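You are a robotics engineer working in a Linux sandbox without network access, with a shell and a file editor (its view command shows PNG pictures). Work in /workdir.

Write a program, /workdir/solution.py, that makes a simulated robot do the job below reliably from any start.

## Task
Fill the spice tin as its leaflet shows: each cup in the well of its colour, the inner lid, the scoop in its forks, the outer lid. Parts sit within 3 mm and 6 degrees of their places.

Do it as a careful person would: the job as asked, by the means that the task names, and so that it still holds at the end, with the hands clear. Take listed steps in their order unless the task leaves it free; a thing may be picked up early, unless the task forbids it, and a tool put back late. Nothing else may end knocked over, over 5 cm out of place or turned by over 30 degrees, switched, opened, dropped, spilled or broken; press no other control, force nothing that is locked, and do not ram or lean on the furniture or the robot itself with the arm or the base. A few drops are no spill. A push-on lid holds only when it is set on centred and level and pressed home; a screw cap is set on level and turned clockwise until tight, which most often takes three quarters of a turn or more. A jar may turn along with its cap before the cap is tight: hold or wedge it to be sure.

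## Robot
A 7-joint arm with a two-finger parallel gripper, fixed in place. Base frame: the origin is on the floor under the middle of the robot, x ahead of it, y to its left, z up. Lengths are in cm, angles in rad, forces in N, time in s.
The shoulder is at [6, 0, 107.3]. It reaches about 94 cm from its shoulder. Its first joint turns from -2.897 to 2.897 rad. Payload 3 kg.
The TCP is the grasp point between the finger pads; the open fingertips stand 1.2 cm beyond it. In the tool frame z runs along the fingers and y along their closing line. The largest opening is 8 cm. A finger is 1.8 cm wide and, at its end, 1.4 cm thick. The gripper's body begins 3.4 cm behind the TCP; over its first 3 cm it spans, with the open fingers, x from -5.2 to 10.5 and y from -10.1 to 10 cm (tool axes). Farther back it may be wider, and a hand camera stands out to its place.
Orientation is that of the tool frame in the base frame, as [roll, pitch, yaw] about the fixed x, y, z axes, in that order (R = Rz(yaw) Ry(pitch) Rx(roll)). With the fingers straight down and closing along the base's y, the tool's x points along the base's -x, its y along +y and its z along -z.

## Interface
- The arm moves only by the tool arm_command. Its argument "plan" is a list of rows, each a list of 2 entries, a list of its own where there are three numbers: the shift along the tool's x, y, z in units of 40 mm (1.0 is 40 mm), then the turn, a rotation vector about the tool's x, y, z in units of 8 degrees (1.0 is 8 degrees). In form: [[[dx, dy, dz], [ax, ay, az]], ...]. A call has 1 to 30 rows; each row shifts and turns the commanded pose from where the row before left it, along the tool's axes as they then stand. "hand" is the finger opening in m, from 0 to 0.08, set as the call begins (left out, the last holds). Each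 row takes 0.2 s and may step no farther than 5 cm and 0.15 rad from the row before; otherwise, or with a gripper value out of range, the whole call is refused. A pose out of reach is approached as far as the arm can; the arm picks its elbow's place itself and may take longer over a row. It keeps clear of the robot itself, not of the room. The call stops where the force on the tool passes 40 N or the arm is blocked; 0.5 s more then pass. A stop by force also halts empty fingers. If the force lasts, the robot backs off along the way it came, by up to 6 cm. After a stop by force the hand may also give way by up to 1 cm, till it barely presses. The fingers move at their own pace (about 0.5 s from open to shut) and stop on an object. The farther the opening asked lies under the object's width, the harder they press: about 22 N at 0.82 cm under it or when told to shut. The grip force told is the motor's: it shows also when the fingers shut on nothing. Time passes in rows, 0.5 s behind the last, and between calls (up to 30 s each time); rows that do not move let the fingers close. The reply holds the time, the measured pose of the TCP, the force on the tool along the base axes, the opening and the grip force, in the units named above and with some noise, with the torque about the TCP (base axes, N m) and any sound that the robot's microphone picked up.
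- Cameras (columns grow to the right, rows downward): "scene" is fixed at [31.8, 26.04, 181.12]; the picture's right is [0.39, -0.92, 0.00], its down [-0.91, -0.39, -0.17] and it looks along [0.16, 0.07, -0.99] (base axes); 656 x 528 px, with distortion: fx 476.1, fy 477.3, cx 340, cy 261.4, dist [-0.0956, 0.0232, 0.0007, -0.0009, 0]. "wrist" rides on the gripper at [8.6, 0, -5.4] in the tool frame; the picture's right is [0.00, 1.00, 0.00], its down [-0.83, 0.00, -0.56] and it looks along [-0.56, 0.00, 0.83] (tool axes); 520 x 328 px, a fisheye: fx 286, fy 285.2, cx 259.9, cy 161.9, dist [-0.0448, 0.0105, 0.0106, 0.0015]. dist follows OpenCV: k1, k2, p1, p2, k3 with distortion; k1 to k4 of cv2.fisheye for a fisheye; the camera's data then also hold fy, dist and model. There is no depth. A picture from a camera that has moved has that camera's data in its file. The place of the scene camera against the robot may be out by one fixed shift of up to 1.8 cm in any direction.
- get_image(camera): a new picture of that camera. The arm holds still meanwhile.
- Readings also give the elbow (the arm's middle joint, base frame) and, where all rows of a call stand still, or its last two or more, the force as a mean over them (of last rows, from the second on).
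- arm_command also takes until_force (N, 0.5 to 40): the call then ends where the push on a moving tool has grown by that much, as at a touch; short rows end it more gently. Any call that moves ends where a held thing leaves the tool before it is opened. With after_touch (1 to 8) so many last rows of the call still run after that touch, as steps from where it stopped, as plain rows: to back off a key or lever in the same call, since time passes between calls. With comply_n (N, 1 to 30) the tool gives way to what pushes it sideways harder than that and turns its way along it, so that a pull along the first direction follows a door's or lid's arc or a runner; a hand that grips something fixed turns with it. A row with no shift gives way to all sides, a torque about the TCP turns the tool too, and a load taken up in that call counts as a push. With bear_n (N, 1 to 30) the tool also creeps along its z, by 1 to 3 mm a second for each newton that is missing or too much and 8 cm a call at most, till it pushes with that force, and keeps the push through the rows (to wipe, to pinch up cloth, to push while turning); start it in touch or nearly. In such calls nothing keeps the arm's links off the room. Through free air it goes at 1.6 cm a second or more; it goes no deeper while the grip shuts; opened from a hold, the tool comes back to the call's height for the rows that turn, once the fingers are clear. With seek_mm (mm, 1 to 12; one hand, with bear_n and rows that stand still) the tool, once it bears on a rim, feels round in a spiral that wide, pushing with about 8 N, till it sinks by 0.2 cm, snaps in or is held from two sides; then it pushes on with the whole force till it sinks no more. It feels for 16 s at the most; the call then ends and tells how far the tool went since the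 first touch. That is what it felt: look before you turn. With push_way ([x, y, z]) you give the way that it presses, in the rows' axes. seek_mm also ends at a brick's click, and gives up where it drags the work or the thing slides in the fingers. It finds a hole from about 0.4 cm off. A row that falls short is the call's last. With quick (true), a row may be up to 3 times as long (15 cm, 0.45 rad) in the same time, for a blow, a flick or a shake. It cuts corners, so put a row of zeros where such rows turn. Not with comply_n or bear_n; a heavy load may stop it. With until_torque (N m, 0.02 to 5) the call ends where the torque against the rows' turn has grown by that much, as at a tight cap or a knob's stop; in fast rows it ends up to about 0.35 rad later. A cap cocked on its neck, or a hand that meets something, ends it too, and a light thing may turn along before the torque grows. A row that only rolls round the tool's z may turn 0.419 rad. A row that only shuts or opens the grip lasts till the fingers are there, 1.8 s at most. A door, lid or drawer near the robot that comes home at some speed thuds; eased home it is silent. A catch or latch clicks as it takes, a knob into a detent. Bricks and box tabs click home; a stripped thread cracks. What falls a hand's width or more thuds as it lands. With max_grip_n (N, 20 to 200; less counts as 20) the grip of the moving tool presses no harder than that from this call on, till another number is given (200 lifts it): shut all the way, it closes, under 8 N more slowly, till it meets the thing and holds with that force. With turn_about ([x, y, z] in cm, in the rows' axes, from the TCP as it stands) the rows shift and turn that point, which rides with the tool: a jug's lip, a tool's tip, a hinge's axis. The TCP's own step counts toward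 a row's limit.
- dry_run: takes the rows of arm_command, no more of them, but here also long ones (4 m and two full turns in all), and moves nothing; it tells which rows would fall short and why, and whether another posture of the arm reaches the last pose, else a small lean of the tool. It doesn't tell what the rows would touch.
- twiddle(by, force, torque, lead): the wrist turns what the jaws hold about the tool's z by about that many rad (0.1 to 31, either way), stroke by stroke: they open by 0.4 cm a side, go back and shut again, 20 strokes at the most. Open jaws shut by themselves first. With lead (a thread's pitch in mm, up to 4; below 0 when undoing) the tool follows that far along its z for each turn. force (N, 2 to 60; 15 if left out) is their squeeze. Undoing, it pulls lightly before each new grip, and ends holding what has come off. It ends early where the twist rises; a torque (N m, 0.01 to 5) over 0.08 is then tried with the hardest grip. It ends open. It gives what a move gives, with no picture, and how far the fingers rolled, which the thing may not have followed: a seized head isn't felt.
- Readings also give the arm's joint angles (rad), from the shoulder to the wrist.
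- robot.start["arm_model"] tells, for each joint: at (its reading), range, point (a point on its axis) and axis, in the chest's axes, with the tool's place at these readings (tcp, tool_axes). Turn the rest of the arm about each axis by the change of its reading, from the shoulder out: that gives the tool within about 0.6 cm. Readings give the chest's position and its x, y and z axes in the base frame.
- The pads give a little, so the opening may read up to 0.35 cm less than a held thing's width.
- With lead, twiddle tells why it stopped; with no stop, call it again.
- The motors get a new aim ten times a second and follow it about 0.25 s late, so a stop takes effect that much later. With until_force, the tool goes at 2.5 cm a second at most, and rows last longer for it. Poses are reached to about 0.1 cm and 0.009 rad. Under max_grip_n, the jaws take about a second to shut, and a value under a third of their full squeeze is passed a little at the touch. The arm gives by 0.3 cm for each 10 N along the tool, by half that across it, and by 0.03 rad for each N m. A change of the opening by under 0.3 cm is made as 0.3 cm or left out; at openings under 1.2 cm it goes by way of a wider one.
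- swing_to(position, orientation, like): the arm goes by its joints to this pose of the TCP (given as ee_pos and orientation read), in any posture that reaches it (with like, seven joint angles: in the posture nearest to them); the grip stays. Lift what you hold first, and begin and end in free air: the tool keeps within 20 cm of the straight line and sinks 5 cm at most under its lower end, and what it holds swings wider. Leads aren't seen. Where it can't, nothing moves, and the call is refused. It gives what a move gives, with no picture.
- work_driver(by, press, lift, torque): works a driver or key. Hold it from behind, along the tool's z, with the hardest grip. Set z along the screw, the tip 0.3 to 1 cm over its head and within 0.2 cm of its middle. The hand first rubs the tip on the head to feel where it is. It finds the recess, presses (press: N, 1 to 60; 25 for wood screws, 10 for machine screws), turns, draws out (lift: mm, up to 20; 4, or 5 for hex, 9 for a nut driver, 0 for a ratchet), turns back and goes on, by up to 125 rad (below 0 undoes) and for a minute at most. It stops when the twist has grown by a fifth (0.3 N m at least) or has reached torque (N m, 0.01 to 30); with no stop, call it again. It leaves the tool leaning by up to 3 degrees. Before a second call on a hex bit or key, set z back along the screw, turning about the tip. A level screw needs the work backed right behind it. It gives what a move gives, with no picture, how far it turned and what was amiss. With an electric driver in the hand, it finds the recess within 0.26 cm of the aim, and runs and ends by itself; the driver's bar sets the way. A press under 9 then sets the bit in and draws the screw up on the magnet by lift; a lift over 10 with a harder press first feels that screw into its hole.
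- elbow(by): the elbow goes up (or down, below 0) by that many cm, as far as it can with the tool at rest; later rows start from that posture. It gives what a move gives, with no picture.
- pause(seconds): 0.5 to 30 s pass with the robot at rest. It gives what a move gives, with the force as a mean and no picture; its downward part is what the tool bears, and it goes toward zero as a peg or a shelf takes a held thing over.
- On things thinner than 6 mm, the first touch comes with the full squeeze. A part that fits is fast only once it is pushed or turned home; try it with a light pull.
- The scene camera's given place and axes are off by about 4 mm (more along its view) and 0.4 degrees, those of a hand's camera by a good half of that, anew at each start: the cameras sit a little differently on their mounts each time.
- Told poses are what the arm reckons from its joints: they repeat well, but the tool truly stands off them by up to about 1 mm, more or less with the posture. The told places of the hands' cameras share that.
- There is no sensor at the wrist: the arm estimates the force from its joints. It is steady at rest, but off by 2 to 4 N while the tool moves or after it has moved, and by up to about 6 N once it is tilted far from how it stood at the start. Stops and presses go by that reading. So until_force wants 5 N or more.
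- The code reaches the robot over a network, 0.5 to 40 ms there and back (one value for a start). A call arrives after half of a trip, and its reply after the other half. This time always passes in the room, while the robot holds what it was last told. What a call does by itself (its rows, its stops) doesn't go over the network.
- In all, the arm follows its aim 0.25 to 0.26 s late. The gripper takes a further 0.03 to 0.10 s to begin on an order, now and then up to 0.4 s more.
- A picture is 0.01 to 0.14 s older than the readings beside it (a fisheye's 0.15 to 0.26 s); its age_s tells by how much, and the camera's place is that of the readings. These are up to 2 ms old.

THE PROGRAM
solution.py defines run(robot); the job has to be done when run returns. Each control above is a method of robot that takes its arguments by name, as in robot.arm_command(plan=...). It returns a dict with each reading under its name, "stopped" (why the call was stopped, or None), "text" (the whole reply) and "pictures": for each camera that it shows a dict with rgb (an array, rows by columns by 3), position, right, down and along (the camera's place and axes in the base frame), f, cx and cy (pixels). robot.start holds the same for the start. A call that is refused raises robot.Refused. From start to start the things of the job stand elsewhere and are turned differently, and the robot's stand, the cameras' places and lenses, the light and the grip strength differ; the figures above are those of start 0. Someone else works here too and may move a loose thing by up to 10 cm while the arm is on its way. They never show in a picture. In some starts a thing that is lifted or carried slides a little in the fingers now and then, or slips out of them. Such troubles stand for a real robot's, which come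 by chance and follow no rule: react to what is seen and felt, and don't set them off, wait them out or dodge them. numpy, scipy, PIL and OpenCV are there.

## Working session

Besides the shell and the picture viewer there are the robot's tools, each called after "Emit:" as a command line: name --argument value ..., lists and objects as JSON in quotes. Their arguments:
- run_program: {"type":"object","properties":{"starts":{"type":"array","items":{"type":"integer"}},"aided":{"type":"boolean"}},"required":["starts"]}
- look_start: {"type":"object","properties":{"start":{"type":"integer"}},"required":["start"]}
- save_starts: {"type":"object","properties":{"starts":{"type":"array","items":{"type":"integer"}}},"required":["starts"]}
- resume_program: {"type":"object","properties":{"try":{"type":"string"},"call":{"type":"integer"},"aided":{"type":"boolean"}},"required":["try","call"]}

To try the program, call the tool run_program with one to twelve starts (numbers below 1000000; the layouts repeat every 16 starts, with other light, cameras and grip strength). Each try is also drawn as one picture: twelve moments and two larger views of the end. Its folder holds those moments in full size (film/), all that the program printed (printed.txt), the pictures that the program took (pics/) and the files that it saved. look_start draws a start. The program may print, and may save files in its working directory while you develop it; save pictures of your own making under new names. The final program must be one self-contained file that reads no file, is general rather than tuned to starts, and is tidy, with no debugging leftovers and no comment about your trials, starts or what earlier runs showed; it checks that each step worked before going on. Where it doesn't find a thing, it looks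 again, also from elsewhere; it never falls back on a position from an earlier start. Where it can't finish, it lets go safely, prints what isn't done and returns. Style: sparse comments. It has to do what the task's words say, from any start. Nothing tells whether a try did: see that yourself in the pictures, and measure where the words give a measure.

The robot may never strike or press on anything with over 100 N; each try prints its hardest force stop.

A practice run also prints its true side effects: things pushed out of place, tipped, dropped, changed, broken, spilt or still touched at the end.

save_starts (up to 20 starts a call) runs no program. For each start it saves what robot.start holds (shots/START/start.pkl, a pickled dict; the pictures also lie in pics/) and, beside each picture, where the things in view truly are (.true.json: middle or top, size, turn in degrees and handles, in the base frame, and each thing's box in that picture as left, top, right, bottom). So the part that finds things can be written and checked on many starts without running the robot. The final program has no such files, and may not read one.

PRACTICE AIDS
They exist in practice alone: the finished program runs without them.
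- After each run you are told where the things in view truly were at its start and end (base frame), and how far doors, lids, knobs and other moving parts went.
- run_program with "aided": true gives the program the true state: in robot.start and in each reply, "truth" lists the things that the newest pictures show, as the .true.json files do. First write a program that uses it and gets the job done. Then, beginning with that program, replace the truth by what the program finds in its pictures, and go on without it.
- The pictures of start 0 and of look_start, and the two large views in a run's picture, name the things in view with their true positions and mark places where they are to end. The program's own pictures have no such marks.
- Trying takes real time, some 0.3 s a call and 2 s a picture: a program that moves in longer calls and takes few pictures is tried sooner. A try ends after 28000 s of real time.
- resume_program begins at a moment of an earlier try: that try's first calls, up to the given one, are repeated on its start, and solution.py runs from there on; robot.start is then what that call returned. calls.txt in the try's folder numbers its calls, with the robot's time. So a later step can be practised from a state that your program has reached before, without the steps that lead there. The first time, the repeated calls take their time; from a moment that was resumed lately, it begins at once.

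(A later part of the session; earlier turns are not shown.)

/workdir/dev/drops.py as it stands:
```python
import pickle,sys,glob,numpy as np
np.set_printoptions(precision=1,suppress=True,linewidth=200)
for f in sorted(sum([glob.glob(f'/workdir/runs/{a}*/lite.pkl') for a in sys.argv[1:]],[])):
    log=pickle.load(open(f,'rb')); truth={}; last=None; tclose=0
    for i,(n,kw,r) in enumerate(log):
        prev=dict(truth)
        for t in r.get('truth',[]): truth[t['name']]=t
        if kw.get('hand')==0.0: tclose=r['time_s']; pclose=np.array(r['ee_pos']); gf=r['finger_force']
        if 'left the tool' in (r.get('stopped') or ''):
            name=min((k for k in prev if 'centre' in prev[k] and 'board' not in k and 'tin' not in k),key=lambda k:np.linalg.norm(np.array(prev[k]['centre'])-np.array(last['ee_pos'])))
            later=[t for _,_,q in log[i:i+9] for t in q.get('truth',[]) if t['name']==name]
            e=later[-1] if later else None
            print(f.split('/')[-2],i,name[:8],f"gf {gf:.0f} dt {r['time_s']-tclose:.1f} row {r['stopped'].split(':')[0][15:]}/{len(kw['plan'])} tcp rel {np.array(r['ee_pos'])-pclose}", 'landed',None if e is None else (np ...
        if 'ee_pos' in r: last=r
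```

```bash
cd /workdir; echo "## 44"; grep -A90 -m1 "inspect scoop" runs/028_start44/debug.txt | grep -v "hand tool" | cut -c1-165; echo "## 42"; grep -A50 "undisturbed F" runs/028_start42/debug.txt | grep -v "hand tool" | cut -c1-165 | head -32; grep undist runs/028_*/debug.txt; python dev/drops.py 028
```

```text
## 44
[58 p21] inspect scoop true [39.4, 54.6, 75.9] err [ 0.1  -0.07  0.07] tilt 0.7/0 dyaw -0.3 score 0.76
[58 p21]   grasp scoop [-3.49  0.    1.  ] lean 1 twist 75 stretch 56.3
[70 p24]   tin true [67.9, 42.4, 76.4] err [ 0.07  0.06 -0.01] tilt 0.1/0 dyaw 0.0 score 0.57
[74 p25]   lower height 0.14 twist -15 stretch 69.2 off [-0.05 -0.02] F [-0.4, -0.1, 0.2]
[82 p27] inspect scoop true [66.2, 46.8, 79.8] err [-0.02 -0.12  0.09] tilt 1.1/0 dyaw 0.6 score 0.72
[82 p27]   tin true [67.9, 42.4, 76.4] err [ 0.05  0.03 -0.01] tilt 0.1/0 dyaw -0.3 score 0.46
[82 p27]   in place True [-0.01  0.05  0.09] [ 1.03 -0.31  0.66]
[92 p32] inspect scoop true [66.2, 46.8, 79.8] err [-0.   -0.09  0.01] tilt 0.7/0 dyaw 0.5 score 0.70
[92 p32]   tin true [67.9, 42.4, 76.4] err [ 0.07  0.04 -0.04] tilt 0.1/0 dyaw -0.2 score 0.46
[92 p32]   in place False [-0.52  0.02 -0.01] [ 0.7  -0.16  0.47]
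[104 p32]   slid
[108 p34] inspect scoop true [65.7, 46.6, 79.8] err [ 0.01 -0.13  0.06] tilt 0.7/0 dyaw -0.3 score 0.71
[108 p34]   tin true [67.9, 42.4, 76.4] err [ 0.06  0.02 -0.02] tilt 0.1/0 dyaw -0.0 score 0.47
[108 p34]   in place True [-0.01  0.09  0.06] [ 0.52 -0.39  1.52]
[123 p41] survey {'turm': 1, 'chil': 1, 'card': 1, 'salt': 3, 'cumi': 1, 'must': 2, 'rose': 1, 'oute': 1} wrong: []
[128 p43] inspect outer lid true [88.0, 23.3, 77.7] err [ 0.03 -0.1   0.02] tilt 0.2/0 score 0.75
[128 p43]   grasp outer lid [-0.17 -0.    5.53] lean 16 twist -1 stretch 71.6
[138 p45] SOUND ['stopped in row 10: the held thing left the tool; the commanded pose is now the measured one']
[145 p47] inspect outer lid true [88.1, 23.3, 77.7] err [ 0.02 -0.14 -0.01] tilt 0.2/0 score 0.72
[145 p47]   grasp outer lid [-0.21  0.    5.51] lean 20 twist -1 stretch 70.6
[159 p50]   tin true [67.9, 42.4, 76.4] err [ 0.1   0.01 -0.04] tilt 0.1/0 dyaw -0.1 score 0.59
[164 p51]   lower height 0.07 twist -3 stretch 60.1 off [0.02 0.11] F [-1.3, 0.8, -2.4]
[173 p53] inspect outer lid true [68.0, 42.5, 80.5] err [ 0.02 -0.1   0.07] tilt 0.3/0 score 0.69
[173 p53]   in place True [-0.01  0.03  0.02] [ -0.2   -0.42 163.14]
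[173 p53] undisturbed False score 0.59/0.30
[177 p55] inspect outer lid true [68.0, 42.5, 80.5] err [ 0.03 -0.11  0.05] tilt 0.3/0 score 0.67
[177 p55]   grasp outer lid [-0.21 -0.    5.51] lean 20 twist -4 stretch 60.2
[192 p58]   lower height 0.06 twist -1 stretch 70.6 off [-0.04 -0.01] F [-0.6, -0.2, -1.5]
[200 p60] inspect outer lid true [88.0, 23.3, 77.7] err [ 0.08 -0.14  0.02] tilt 0.1/0 score 0.71
[210 p65] inspect inner lid true [67.9, 42.5, 79.4] err [ 0.02 -0.15 -0.01] tilt 0.7/0 dyaw 29.8 score 0.49
[210 p65]   in place False [ 0.08  0.05 -0.06] [ 0.45  0.59 34.9 ]
[210 p65]   grasp inner lid [0.   0.   2.45] lean 1 twist 17 stretch 66.3
[223 p69]   tin true [67.9, 42.5, 76.4] err [ 0.1  -0.09  0.04] tilt 0.1/0 dyaw -0.3 score 0.70
[231 p70]   lower height 0.01 twist -16 stretch 66.5 off [0.05 0.02] F [-0.7, -0.3, -0.6]
[239 p72] inspect inner lid true [68.0, 42.5, 79.4] err [-0.08 -0.14  0.07] tilt 0.9/0 dyaw -0.3 score 0.43
[239 p72]   in place False [0.07 0.02 0.02] [ -0.02   0.92 -29.94]
[239 p72]   grasp inner lid [0.   0.   2.45] lean 1 twist -18 stretch 66.2
[252 p76]   tin true [67.9, 42.5, 76.4] err [ 0.1  -0.08  0.05] tilt 0.1/0 dyaw -0.3 score 0.71
[258 p77]   lower height -0.06 twist 12 stretch 66.2 off [0.06 0.04] F [-1.8, -0.5, 1.6]
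[266 p79] inspect inner lid true [68.0, 42.5, 79.4] err [-0.11 -0.14  0.04] tilt 1.4/0 dyaw -2.0 score 0.47
[266 p79]   in place True [ 0.09  0.03 -0.01] [ 0.22  1.42 -1.6 ]
[270 p81] inspect scoop true [66.2, 46.9, 79.8] err [ 0.04 -0.1   0.01] tilt 0.3/0 dyaw -0.2 score 0.70
[270 p81]   tin NONE score 0.42
[270 p81]   in place False [0.49 0.09 0.01] [ 0.16 -0.3   2.78]
[282 p81]   slid
[292 p86] inspect scoop true [66.7, 47.1, 79.8] err [ 0.02 -0.07  0.07] tilt 0.8/0 dyaw 0.7 score 0.74
[292 p86]   tin true [67.9, 42.5, 76.4] err [0.14 0.06 0.03] tilt 0.1/0 dyaw 0.8 score 0.46
[292 p86]   in place True [-0.05  0.1   0.07] [ 0.66 -0.41  2.5 ]
[296 p88] inspect outer lid true [88.0, 23.3, 77.7] err [ 0.09 -0.15  0.01] tilt 0.2/0 score 0.70
[296 p88]   grasp outer lid [-0.21 -0.    5.51] lean 20 twist -1 stretch 70.6
[309 p91]   tin true [67.9, 42.5, 76.4] err [ 0.21  0.03 -0.03] tilt 0.1/0 dyaw 1.3 score 0.54
[313 p92]   lower height 0.12 twist -1 stretch 60.1 off [0.01 0.01] F [-1.1, -1.3, -1.9]
[322 p94] inspect outer lid true [68.1, 42.5, 80.5] err [ 0.06 -0.14  0.06] tilt 0.3/0 score 0.68
[322 p94]   in place True [0.01 0.19 0.01] [ -0.13  -0.4  161.7 ]
[322 p94] undisturbed False score 0.64/0.29
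## 42
[133 p39] undisturbed False score 0.58/0.30
[137 p41] inspect outer lid true [48.5, 45.5, 80.5] err [-0.02 -0.03  0.11] tilt 0.2/0 score 0.73
[137 p41]   grasp outer lid [-0.17 -0.    5.53] lean 16 twist -2 stretch 48.4
[151 p44]   lower height 0.02 twist -8 stretch 69.6 off [-0.03 -0.03] F [-1.2, -0.3, 0.1]
[159 p46] inspect outer lid true [81.4, 31.5, 77.6] err [-0.05 -0.04  0.03] tilt 4.4/4 score 0.75
[163 p48] inspect inner lid true [48.5, 45.5, 79.4] err [-0.07 -0.09  0.11] tilt 0.9/0 dyaw 27.6 score 0.49
[163 p48]   in place False [ 0.02 -0.    0.06] [ 0.75 -0.44 33.67]
[163 p48]   grasp inner lid [0.   0.   2.45] lean 1 twist 21 stretch 53.4
[167 p49] TROUBLE in take the inner lid has moved
[174 p51] inspect inner lid true [48.5, 45.5, 79.4] err [-0.04 -0.06  0.1 ] tilt 0.7/0 dyaw 27.3 score 0.49
[174 p51]   in place False [0.02 0.03 0.05] [ 0.54 -0.4  33.38]
[174 p51]   grasp inner lid [0.   0.   2.45] lean 1 twist 20 stretch 53.5
[178 p52] TROUBLE in take the inner lid has moved
[185 p54] inspect inner lid true [48.5, 45.5, 79.4] err [-0.07 -0.09  0.12] tilt 0.9/0 dyaw 27.6 score 0.47
[185 p54]   in place False [0.02 0.   0.07] [ 0.82 -0.36 33.59]
[185 p54]   grasp inner lid [-0.    0.    2.45] lean 1 twist 36 stretch 53.3
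[189 p55] TROUBLE in take the inner lid has moved
[196 p57] inspect inner lid true [48.5, 45.5, 79.4] err [-0.06 -0.08  0.1 ] tilt 1.1/0 dyaw 26.9 score 0.47
[196 p57]   in place False [0.02 0.01 0.05] [ 0.89 -0.59 32.95]
[196 p57]   grasp inner lid [ 0.   -0.    2.45] lean 1 twist 5 stretch 53.3
[200 p58] TROUBLE in take the inner lid has moved
[207 p60] inspect inner lid true [48.5, 45.5, 79.4] err [-0.08 -0.08  0.1 ] tilt 1.1/0 dyaw 27.7 score 0.49
[207 p60]   in place False [0.01 0.01 0.05] [ 0.95 -0.58 33.7 ]
[207 p60]   grasp inner lid [-0.    0.    2.45] lean 1 twist -9 stretch 53.3
[211 p61] TROUBLE in take the inner lid has moved
[218 p63] inspect inner lid true [48.5, 45.5, 79.4] err [-0.09 -0.1   0.11] tilt 1.2/0 dyaw 27.0 score 0.47
[218 p63]   in place False [ 0.01 -0.01  0.06] [ 1.02 -0.58 32.99]
[218 p63]   grasp inner lid [0.   0.   2.45] lean 1 twist 35 stretch 53.2
[233 p67]   tin true [48.4, 45.5, 76.4] err [-0.03 -0.02  0.01] tilt 0.0/0 dyaw 0.0 score 0.67
[239 p68]   lower height -0.04 twist 2 stretch 53.6 off [0.07 0.01] F [-2.6, -0.3, 0.5]
[247 p70] inspect inner lid true [48.5, 45.5, 79.4] err [-0.05 -0.05  0.05] tilt 0.0/0 dyaw -0.1 score 0.47
[247 p70]   in place False [0.09 0.03 0.  ] [  0.04  -0.01 -27.11]
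runs/028_start38/debug.txt:[132 p39] undisturbed False score 0.61/0.34
runs/028_start38/debug.txt:[254 p72] undisturbed True score 0.60/0.31
runs/028_start42/debug.txt:[133 p39] undisturbed False score 0.58/0.30
runs/028_start42/debug.txt:[323 p89] undisturbed True score 0.56/0.29
runs/028_start44/debug.txt:[173 p53] undisturbed False score 0.59/0.30
runs/028_start44/debug.txt:[322 p94] undisturbed False score 0.64/0.29
028_start44 138 outer li gf 31 dt 2.6 row 10/12 tcp rel [0.  0.  8.5] landed (array([0.2, 0.1]), 77.7, 0)
```

```bash
cd /workdir/dev && wc -l p*.py && cat build.sh && cat p6*.py
```

```text
   91 p0_head.py
  130 p1_shapes.py
  132 p2_view.py
  122 p3_find.py
  151 p4_arm.py
  107 p5_plan.py
  471 p6_job.py
   15 pv.py
 1219 total
#!/bin/bash
cd /workdir/dev
if [ "$1" = final ]; then cat p[0-9]_*.py > ../solution.py; else cat p[0-9]_*.py dbg_rec.py $1 > ../solution.py; fi
python -m py_compile ../solution.py && wc -l ../solution.py


# ---------------------------------------------------------------- the job

SEATS = {**{name: well @ shift(z=CUP_HEIGHT) for name, well in WELLS.items()},
         "inner lid": shift(z=4.25), "scoop": shift(2.19, FORKS_Y, 1.57), "outer lid": shift(z=3.65)}
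SWEEP = [(40, 36, 112, 12), (13, 36, 112, 12), (-13, 36, 112, 12), (-40, 36, 112, 12),
         (-30, 52, 110, 25), (0, 52, 110, 25), (30, 52, 110, 25)]
LAYERS = ["inner lid", "scoop", "outer lid"]
CLEAR_HEIGHT = 89.0

# hold: the part's pose in the tool's axes; source: where it was taken from
Load = namedtuple("Load", "name hold source")


class Job:
    def __init__(self, robot):
        self.robot, self.arm = robot, Arm(robot)
        self.mount = np.zeros(6)
        self.places = {}  # likely poses of the tin and of the loose parts
        self.guessed = {"tin", *SHAPES}  # those not yet seen closely
        self.sources = {}  # where the parts were first taken from
        self.seated = {}  # poses of the finished parts, in the tin's axes
        self.views = []
        self.surveys = 0
        self.load = None

    def shape(self, name):
        return tin(self.seated) if name == "tin" else SHAPES[name]

    def tin_pose(self):
        pose = self.places["tin"][0]
        return shift(*pose[:2, 3], COUNTER) @ turn(yaw_of(pose) * Z)

    def target(self, name):
        base = self.tin_pose() @ self.seated["inner lid"] if name == "scoop" else self.tin_pose()
        return base @ SEATS[name]

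    def in_tin(self, pose):
        return any(apart(pose, place) < 8.5 for place in self.places["tin"][:1])

    def obstacles(self, *left_out):
        return [drum for other, poses in self.places.items() if poses and other not in left_out
                for drum in placed(poses[0], self.shape(other).drums)]

    def room_at(self, name, pose):
        return min(apart(drum.pose, pose) - drum.radius for drum in self.obstacles(name))

    # ------------------------------------------------------------ looking

    def look(self):
        picture = self.robot.get_image(camera="wrist")["pictures"]["wrist"]
        return View(picture, self.mount, placed(self.arm.pose, finger_drums(self.arm.gap)))

    def look_at(self, pose, twist, distance, pitch=28):
        self.arm.unwind()
        self.arm.move(view_pose(pose[:3, 3], twist * DEG, pitch * DEG, distance))
        return self.look()

    def screen(self, drums):
        for view in self.views:
            view.blockers += drums

    def survey(self):
        """Sweeps over the counter where the scene camera points, and notes likely places of the guessed parts.

        The tin looks like a lid and an empty well like its cup, so places in the tin come last.
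        """
        scene = self.robot.start["pictures"]["scene"]
        aimed = scene["position"] + scene["along"] * (BOARD - scene["position"][2]) / scene["along"][2]
        aside = (0, 12, -12)[self.surveys % 3]
        self.surveys += 1
        self.views = []
        for way, radius, height, pitch in SWEEP:
            heading = bearing(aimed) + (way + aside) * DEG
            eye = apply(shift(*SHOULDER[:2]) @ turn(heading * Z), [radius, 0, height])
            self.arm.move(tool_pose(eye, heading, pitch * DEG - CAMERA_PITCH) @ shift(*-CAMERA_PLACE))
            self.views.append(self.look())
        for name in ["tin", *SHAPES]:
            if name in self.guessed:
                shape = self.shape(name)
                poses = in_range(spot(shape, self.views, [shape.level]))
                poses.sort(key=lambda pose: name != "tin" and self.in_tin(pose))
                self.places[name] = poses[:3] or self.places.get(name, [])

    def inspect(self, name, guess):
        """Looks closely from two sides, and follows the part if it has moved; None if it is not about."""
        shape = self.shape(name)
        levels = [shape.level]
        if name != "tin" and apart(guess, self.tin_pose()) < 10 + max(shape.radii):
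            levels.append(guess[2, 3] if guess[2, 3] > shape.level + 1 else shape.level + 3.5)
        for _ in range(3):
            middle = guess @ shift(z=shape.rise)
            self.views = [self.look_at(middle, twist, 16 + max(shape.radii) * 0.8) for twist in (-35, 35)]
            self.screen(self.obstacles(name, "tin", *self.guessed))
            poses = (confirm(shape, pose, self.views) for pose in spot(shape, self.views, levels)[:2])
            pose = next((pose for pose in poses if pose is not None), None)
            if pose is not None and apart(pose, guess) < 4:
                return pose
            poses = in_range([pose] if pose is not None else spot(shape, [self.look_at(middle, 0, 32, 20)], levels))
            if not poses:
                return None
            guess = poses[0]
        return None

    def inspect_fallen(self, name, guess):
        """Looks for a toppled cup from three sides, first from afar; None if it is not about."""
        poses = []
        for distance in (32, 20, 20):
            middle = shift(*guess[:2, 3], BOARD + CUP_RADIUS)
            self.views = [self.look_at(middle, twist, distance, 42) for twist in (-75, 0, 75)]
            poses = [pose for pose in in_range(spot_fallen(SHAPES[name], self.views, poses[:2]))
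                     if self.room_at(name, pose @ shift(z=-CUP_HEIGHT / 2)) > 1]
            if not poses:
                return None
            pose = confirm(SHAPES[name], poses[0], self.views) if distance < 32 else None
            if pose is not None:
                return pose
            guess = poses[0]
        return None

    def locate(self, name):
        last_seen = self.places[name][:1] if name in CUPS else []
        for attempt in range(3):
            if attempt:
                self.guessed.add(name)
                self.survey()
                self.places[name] += [self.target(name)] if name in SEATS else []
            for search, guess in [*product([self.inspect], self.places[name]), *product([self.inspect_fallen], last_seen)]:
                try:
                    pose = search(name, guess)
                except Trouble:
                    self.stand_off()
                    continue
                if pose is not None:
                    self.places[name] = [pose]
                    self.guessed.discard(name)
                    return pose
        raise Lost(f"the {name} was not found")

    def check_neighbours(self, *poses):
        """Makes sure of the parts that are only guessed to be near these poses; false if there are none."""
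        near = [name for name in SHAPES if name in self.guessed
                and any(apart(guess, pose) < 20 for guess, pose in product(self.places[name][:1], poses))]
        for name in near:
            self.locate(name)
        return bool(near)

    def calibrate(self):
        """Learns how the camera sits on the hand, from a sweep and from views all round the tin."""
        shape = self.shape("tin")
        for _ in range(3):
            self.survey()
            if self.places["tin"]:
                guess = self.tin_pose()
                views = [self.look_at(guess @ shift(z=2.4), *view) for view in [(-80, 21), (10, 25, 15), (100, 21)]]
                pose, _ = fit(shape, guess, views + self.views, (1, 1, 0.05, 0.002, 0.002, 0.1),
                              reaches=(10, 8, 6, 4, 3, 2, 1.5, 1.5), calibrate=True)
                if confirm(shape, pose, views) is not None:
                    self.mount, self.places["tin"] = views[0].mount, [pose]
                    self.guessed.discard("tin")
                    return
        raise Lost("the tin was not found")

    def refit_tin(self, views):
        """Brings the tin's pose up to date; false if it is not about where it was."""
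        shape = self.shape("tin")
        pose, score = fit(shape, self.tin_pose(), views, (0.3, 0.3, 0.05, 0.003, 0.003, 0.02))
        if score > shape.bar:
            self.places["tin"] = [pose]
        return score > shape.bar

    def look_in_hand(self):
        """Measures how the part sits in the fingers; gives the view, with the part as a blocker."""
        self.check_grip()
        name, hold, _ = self.load
        view, play = self.look(), np.array(GRIPS[name].play)
        pose, score = polish(SHAPES[name], self.arm.pose @ hold, [view], play, play * (play > 0.045))
        if score > 0.3:
            self.load = self.load._replace(hold=inverse(self.arm.pose) @ pose)
        view.blockers += placed(self.arm.pose @ self.load.hold, SHAPES[name].drums)
        return view

    def follow_tin(self):
        """Checks the tin while a part is held over it; false if it has moved."""
        if self.refit_tin([self.look_in_hand()]):
            return True
        self.arm.move(shift(z=8) @ self.arm.aim)
        view, shape = self.look_in_hand(), self.shape("tin")
        if self.refit_tin([view]):
            return True
        poses = spot(shape, [view], [shape.level])
        pose = confirm(shape, poses[0], [view]) if poses else None
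        if pose is None:
            self.start_over()
        self.places["tin"] = [pose]
        return False

    def peek_past_lid(self):
        """The inner lid hides what is under it, so the tin is checked from beside."""
        (name, hold, source), view, shape, last = self.load, self.look_in_hand(), self.shape("tin"), self.tin_pose()
        way = bearing(last[:3, 3])
        side = np.copysign(14, wrap(bearing(source[:3, 3]) - way))
        beside = shift(*last[:2, 3], CLEAR_HEIGHT - 2) @ turn(way * Z) @ shift(y=side)

        def worth(tool):
            shown = len(view.outline(shape, self.arm.pose @ inverse(tool) @ last)[0])
            return reachable(tool, spare=1) * shown / (1 + abs(twist_of(tool)) / 20)

        self.carry(max(beside @ spins(GRIPS[name]) @ inverse(hold), key=worth) @ hold)
        if not self.refit_tin([self.look_in_hand()]) or apart(self.tin_pose(), last) > 0.4:
            self.start_over()

    def start_over(self):
        self.set_down(self.load.source)
        self.locate("tin")
        raise Trouble("the tin had moved")

    # ------------------------------------------------------------ handling

    def take(self, name, pose, tool):
        grip, shape, grasp = GRIPS[name], SHAPES[name], inverse(pose) @ tool
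        up = pose[:3, 2] if tilt_of(pose) < TOPPLED else Z
        self.arm.move(shift(z=7) @ tool)
        self.arm.fingers(grip.opening)
        self.arm.move(shift(*3.5 * up) @ tool)
        pose, score = fit(shape, pose, [self.look()], (0.15, 0.15, 0.05, 0.01, 0.01, min(0.02, shape.spread[5])))
        if score < 0.35:
            raise Trouble(f"the {name} has moved")
        tool, hold = pose @ grasp, inverse(grasp)
        self.arm.move(shift(*3 * up) @ tool)
        if self.arm.feel(tool, 8) and self.arm.miss(tool) > 0.3:
            raise Trouble(f"the way down to the {name} is blocked")
        self.arm.settle(tool)
        hold[[0, 2], 3] = (inverse(self.arm.pose) @ pose)[[0, 2], 3]
        self.arm.fingers(0)
        if self.arm.gap > grip.width + 0.5:
            self.arm.fingers(grip.opening)
            raise Trouble(f"the fingers did not close on the {name}")
        self.load = Load(name, hold, pose)
        self.sources.setdefault(name, pose)
        self.look_in_hand()

    def holding(self):
        """Whether a part is in the fingers; one that has left them is to be sought below them."""
        if self.load and self.arm.gap < 0.5 * GRIPS[self.load.name].width:
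            name, hold, _ = self.load
            self.places[name], self.load = [shift(*(self.arm.pose @ hold)[:2, 3], SHAPES[name].level)], None
        return self.load is not None

    def check_grip(self):
        if not self.holding():
            raise Trouble("the fingers are empty")

    def carry(self, seat):
        """Takes the held part to over the seat, no higher than it takes to clear what is on the way."""
        name, hold, _ = self.load
        start, radius = self.arm.aim @ hold, max(SHAPES[name].radii)
        route = np.linspace(start[:2, 3], seat[:2, 3], 12)
        tops = [apply(drum.pose, drum.height * Z)[2] for drum in self.obstacles(name)
                if np.linalg.norm(route - drum.pose[:2, 3], axis=1).min() < drum.radius + radius + 7]
        height = max(tops + [COUNTER + 4.8]) + 1.2 + 0.15 * radius
        for part, pace in [(start, 1.5), (seat, 2.5)]:
            self.arm.move(shift(z=max(height - underside(name, part), 0)) @ part @ inverse(hold), pace)
            self.check_grip()

    def lookout(self, seat):
        """A pose near the seat, and within reach, in which the held scoop does not hide its forks."""
        tools = [seat @ inverse(self.load.hold) @ offset for offset in (shift(-5.5), shift(y=4), shift(y=-4))]
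        return min(tools, key=lambda tool: max(stretch_of(tool), STRETCH[1] - 3)) @ self.load.hold

    def line_up(self):
        """Brings the held part just over its place; gives the pose that it is to end in."""
        name = self.load.name
        for _ in range(3):
            target = self.target(name)
            way = inverse(target) @ plan_seat(name, self.load.hold, [target], self.obstacles(name))
            self.carry(self.lookout(target @ way) if name == "scoop" else target @ way)
            if name == "inner lid" or self.follow_tin():
                seat = self.target(name) @ way
                if self.arm.feel(shift(z=GRIPS[name].depth + 1.2) @ seat @ inverse(self.load.hold), 10):
                    raise Trouble("the way down to the tin was cut short")
                self.look_in_hand()
                return seat
        raise Trouble("the tin keeps moving")

    def lower(self, seat):
        """Lowers the part till it bears; gives how high over the seat it stands."""
        tool, depth = seat @ inverse(self.load.hold), GRIPS[self.load.name].depth
        self.arm.settle(shift(z=depth + 0.6) @ tool)
        for force in (6, 9):
            touched = self.arm.feel(self.arm.at_height(tool[2, 3] - 1), force, stride=0.15)
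            self.check_grip()
            height = self.arm.pose[2, 3] - tool[2, 3]
            if height < 0.25:
                break
        return height if touched else -np.inf

    def let_go(self):
        name, hold, _ = self.load
        self.arm.fingers(GRIPS[name].release)
        self.places[name], self.load = [self.arm.pose @ hold], None
        self.stand_off()

    def stand_off(self):
        self.arm.feel(shift(z=2.5) @ self.arm.aim, 10)
        self.arm.move(self.arm.at_height(max(self.arm.aim[2, 3], CLEAR_HEIGHT)))
        self.arm.fingers(8)

    def set_down(self, seat):
        self.carry(seat)
        self.look_in_hand()
        self.lower(seat)
        self.let_go()

    def deliver(self, name, pose, tool):
        self.take(name, pose, tool)
        if name == "inner lid":
            self.peek_past_lid()
        for nudge in [(0, 0), (0, 0), (0, 0.12), (0, -0.12), (0.12, 0), (-0.12, 0)]:
            height = self.lower(self.line_up() @ shift(*nudge))
            if height < -0.6:
                break
            if height < GRIPS[name].proud:
                if name == "outer lid":
                    self.arm.feel(shift(z=-2) @ self.arm.aim, 20, stride=0.15)
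                return self.let_go()
        raise Trouble(f"the {name} does not go into its place")

    def slide_scoop(self, pose):
        """Draws the scoop along its forks by the bowl, where the fingers can't catch a prong."""
        tools = pose @ spins(GRIPS["scoop"]) @ shift(z=0.3) @ FINGERS_DOWN @ shift(z=-PAD_MIDDLE)
        tool = tools[awkwardness(tools, 3.4, []).argmin()]
        self.arm.move(shift(z=4) @ tool)
        self.arm.fingers(3.4)
        if self.arm.feel(tool, 8) and self.arm.miss(tool) > 0.3:
            raise Trouble("the way down to the scoop is blocked")
        self.arm.settle(tool)
        self.arm.fingers(0)
        self.arm.settle(shift(*(self.target("scoop") - pose)[:2, 3]) @ self.arm.pose)
        self.arm.fingers(3.4)
        self.stand_off()

    def set_aside(self, name, pose, targets, whim):
        """Moves a part onto one of the targets; false if no grasp serves for that."""
        drums = self.obstacles(name)
        grasp = plan_grasp(name, pose, targets, drums, 180 if name in CUPS else GRIPS[name].pitch, whim)
        if grasp is None:
            return False
        part, tool = grasp
        seat = plan_seat(name, inverse(tool) @ part, targets, drums)
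        self.take(name, part, tool)
        self.set_down(seat)
        return True

    def rearrange(self, name, pose, whim):
        """Stands a cup where it is easier to grip; a toppled one is turned so far that it drops onto its side or foot."""
        here = shift(*apply(pose, -CUP_HEIGHT / 2 * Z)[:2], BOARD) @ turn(bearing(pose[:3, 3]) * Z)
        around = [here @ turn(way * DEG * Z) @ shift(4) for way in (0, 50, -50, 100, -100)]
        flat = [shift(*source[:2, 3], underside(other, source)) for other, source in self.sources.items()
                if tilt_of(source) < 3 * DEG]
        flat.sort(key=lambda place: apart(place, here))
        tilt = tilt_of(pose)
        places = around[:3] + flat + around[3:] if tilt > TOPPLED else flat + around
        for angle, place in product(sorted({max(tilt - TIP, 0), tilt}), places):
            if self.room_at(name, place) > 3.5 and self.set_aside(name, pose, tipped(name, place, angle), whim):
                return
        raise Trouble(f"there is no way to grip the {name}")

    def recover(self):
        """Leaves the hand empty and clear."""
        try:
            if self.holding():
                self.arm.feel(shift(z=2) @ self.arm.aim, 10)
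                return self.set_down(self.load.source)
        except Trouble:
            if self.holding():
                self.arm.feel(self.arm.at_height(COUNTER + FINGERTIP), 6)
                return self.let_go()
        self.stand_off()

    # ------------------------------------------------------------ steps

    def in_place(self, name, pose):
        grip, shape = GRIPS[name], SHAPES[name]
        if "lid" not in name and apart(pose, self.target(name)) < 2:
            self.screen(placed(pose, shape.drums))
            self.refit_tin(self.views)
        error = step_to(self.target(name), pose)
        level = tilt_of(pose) < min(0.23 / max(shape.radii), 6 * DEG)
        straight = abs(error[5]) < 2.5 * DEG or not grip.wrong_way
        return np.hypot(*error[:2]) < grip.slack and abs(error[2]) < 0.27 and level and straight

    def in_forks(self, pose):
        error = np.abs(step_to(self.target("scoop"), pose))
        return (error < [1.5, 0.25, 0.27, 0.2, 0.1, 0.1]).all()

    def put(self, name):
        """Works on a part till it is seen to sit in its place."""
        for attempt in range(10):
            try:
                pose = self.locate(name)
                if self.in_place(name, pose):
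                    self.seated[name] = SEATS[name] if name in CUPS else inverse(self.tin_pose()) @ levelled(pose)
                    del self.places[name]
                    return
                if name == "scoop" and self.in_forks(pose):
                    self.slide_scoop(pose)
                    continue
                pose, whim = squared(pose) if name in CUPS else pose, 0.3 * attempt
                grasp = plan_grasp(name, pose, [self.target(name)], self.obstacles(name), GRIPS[name].pitch, whim)
                if grasp is not None:
                    self.deliver(name, *grasp)
                elif not self.check_neighbours(pose, self.target(name)) and name in CUPS:
                    self.rearrange(name, pose, whim)
            except Trouble as trouble:
                print(f"Another try at the {name}: {trouble}.")
                self.recover()
        raise Lost(f"the {name} could not be put in its place")

    def undisturbed(self):
        """Whether the inner lid and the scoop, seen through the outer lid's glass, still sit as they should."""
        poses = {name: self.tin_pose() @ self.seated[name] for name in LAYERS}
        self.screen(placed(poses["outer lid"], SHAPES["outer lid"].drums))
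        for name in ("scoop", "inner lid"):
            poses[name] = polish(SHAPES[name], poses[name], self.views,
                                 (0.4, 0.4, 0.05, 0.01, 0.01, 0.05), (0.2, 0.1, 0, 0, 0, 0.03)).pose
            self.screen(placed(poses[name], SHAPES[name].drums))
        turned = wrap(yaw_of(poses["inner lid"]) - yaw_of(self.tin_pose()))
        return apart(poses["inner lid"] @ SEATS["scoop"], poses["scoop"]) < 0.25 and abs(turned) < 4 * DEG

    def reopen(self):
        """Takes the outer lid off again, so that what lies under it can be put right."""
        for name in LAYERS:
            self.places[name] = [self.tin_pose() @ self.seated.pop(name)]
        for attempt in range(4):
            try:
                pose = self.locate("outer lid")
                if not self.in_tin(pose):
                    return
                self.set_aside("outer lid", pose, [self.sources["outer lid"]], 0.3 * attempt)
            except Trouble:
                self.recover()
        raise Lost("the outer lid could not be taken off again")

    def work(self):
        self.arm.fingers(8)
        self.calibrate()
        middle, *ring_cups = CUPS
        for name in [middle, *ring_cups[::2], *ring_cups[1::2]]:
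            self.put(name)
        for attempt in range(3):
            if attempt:
                print("Something has shifted under the outer lid, so it comes off again.")
                self.reopen()
            for name in LAYERS:
                self.put(name)
            if self.undisturbed():
                return
        del self.seated["scoop"]
        raise Lost("the scoop does not stay in its place")


def run(robot):
    job = Job(robot)
    try:
        job.work()
    except (Trouble, Lost) as trouble:
        print(f"Stopped: {trouble}. Not done: {', '.join(name for name in SHAPES if name not in job.seated)}.")
    with suppress(Trouble):
        job.recover()
```

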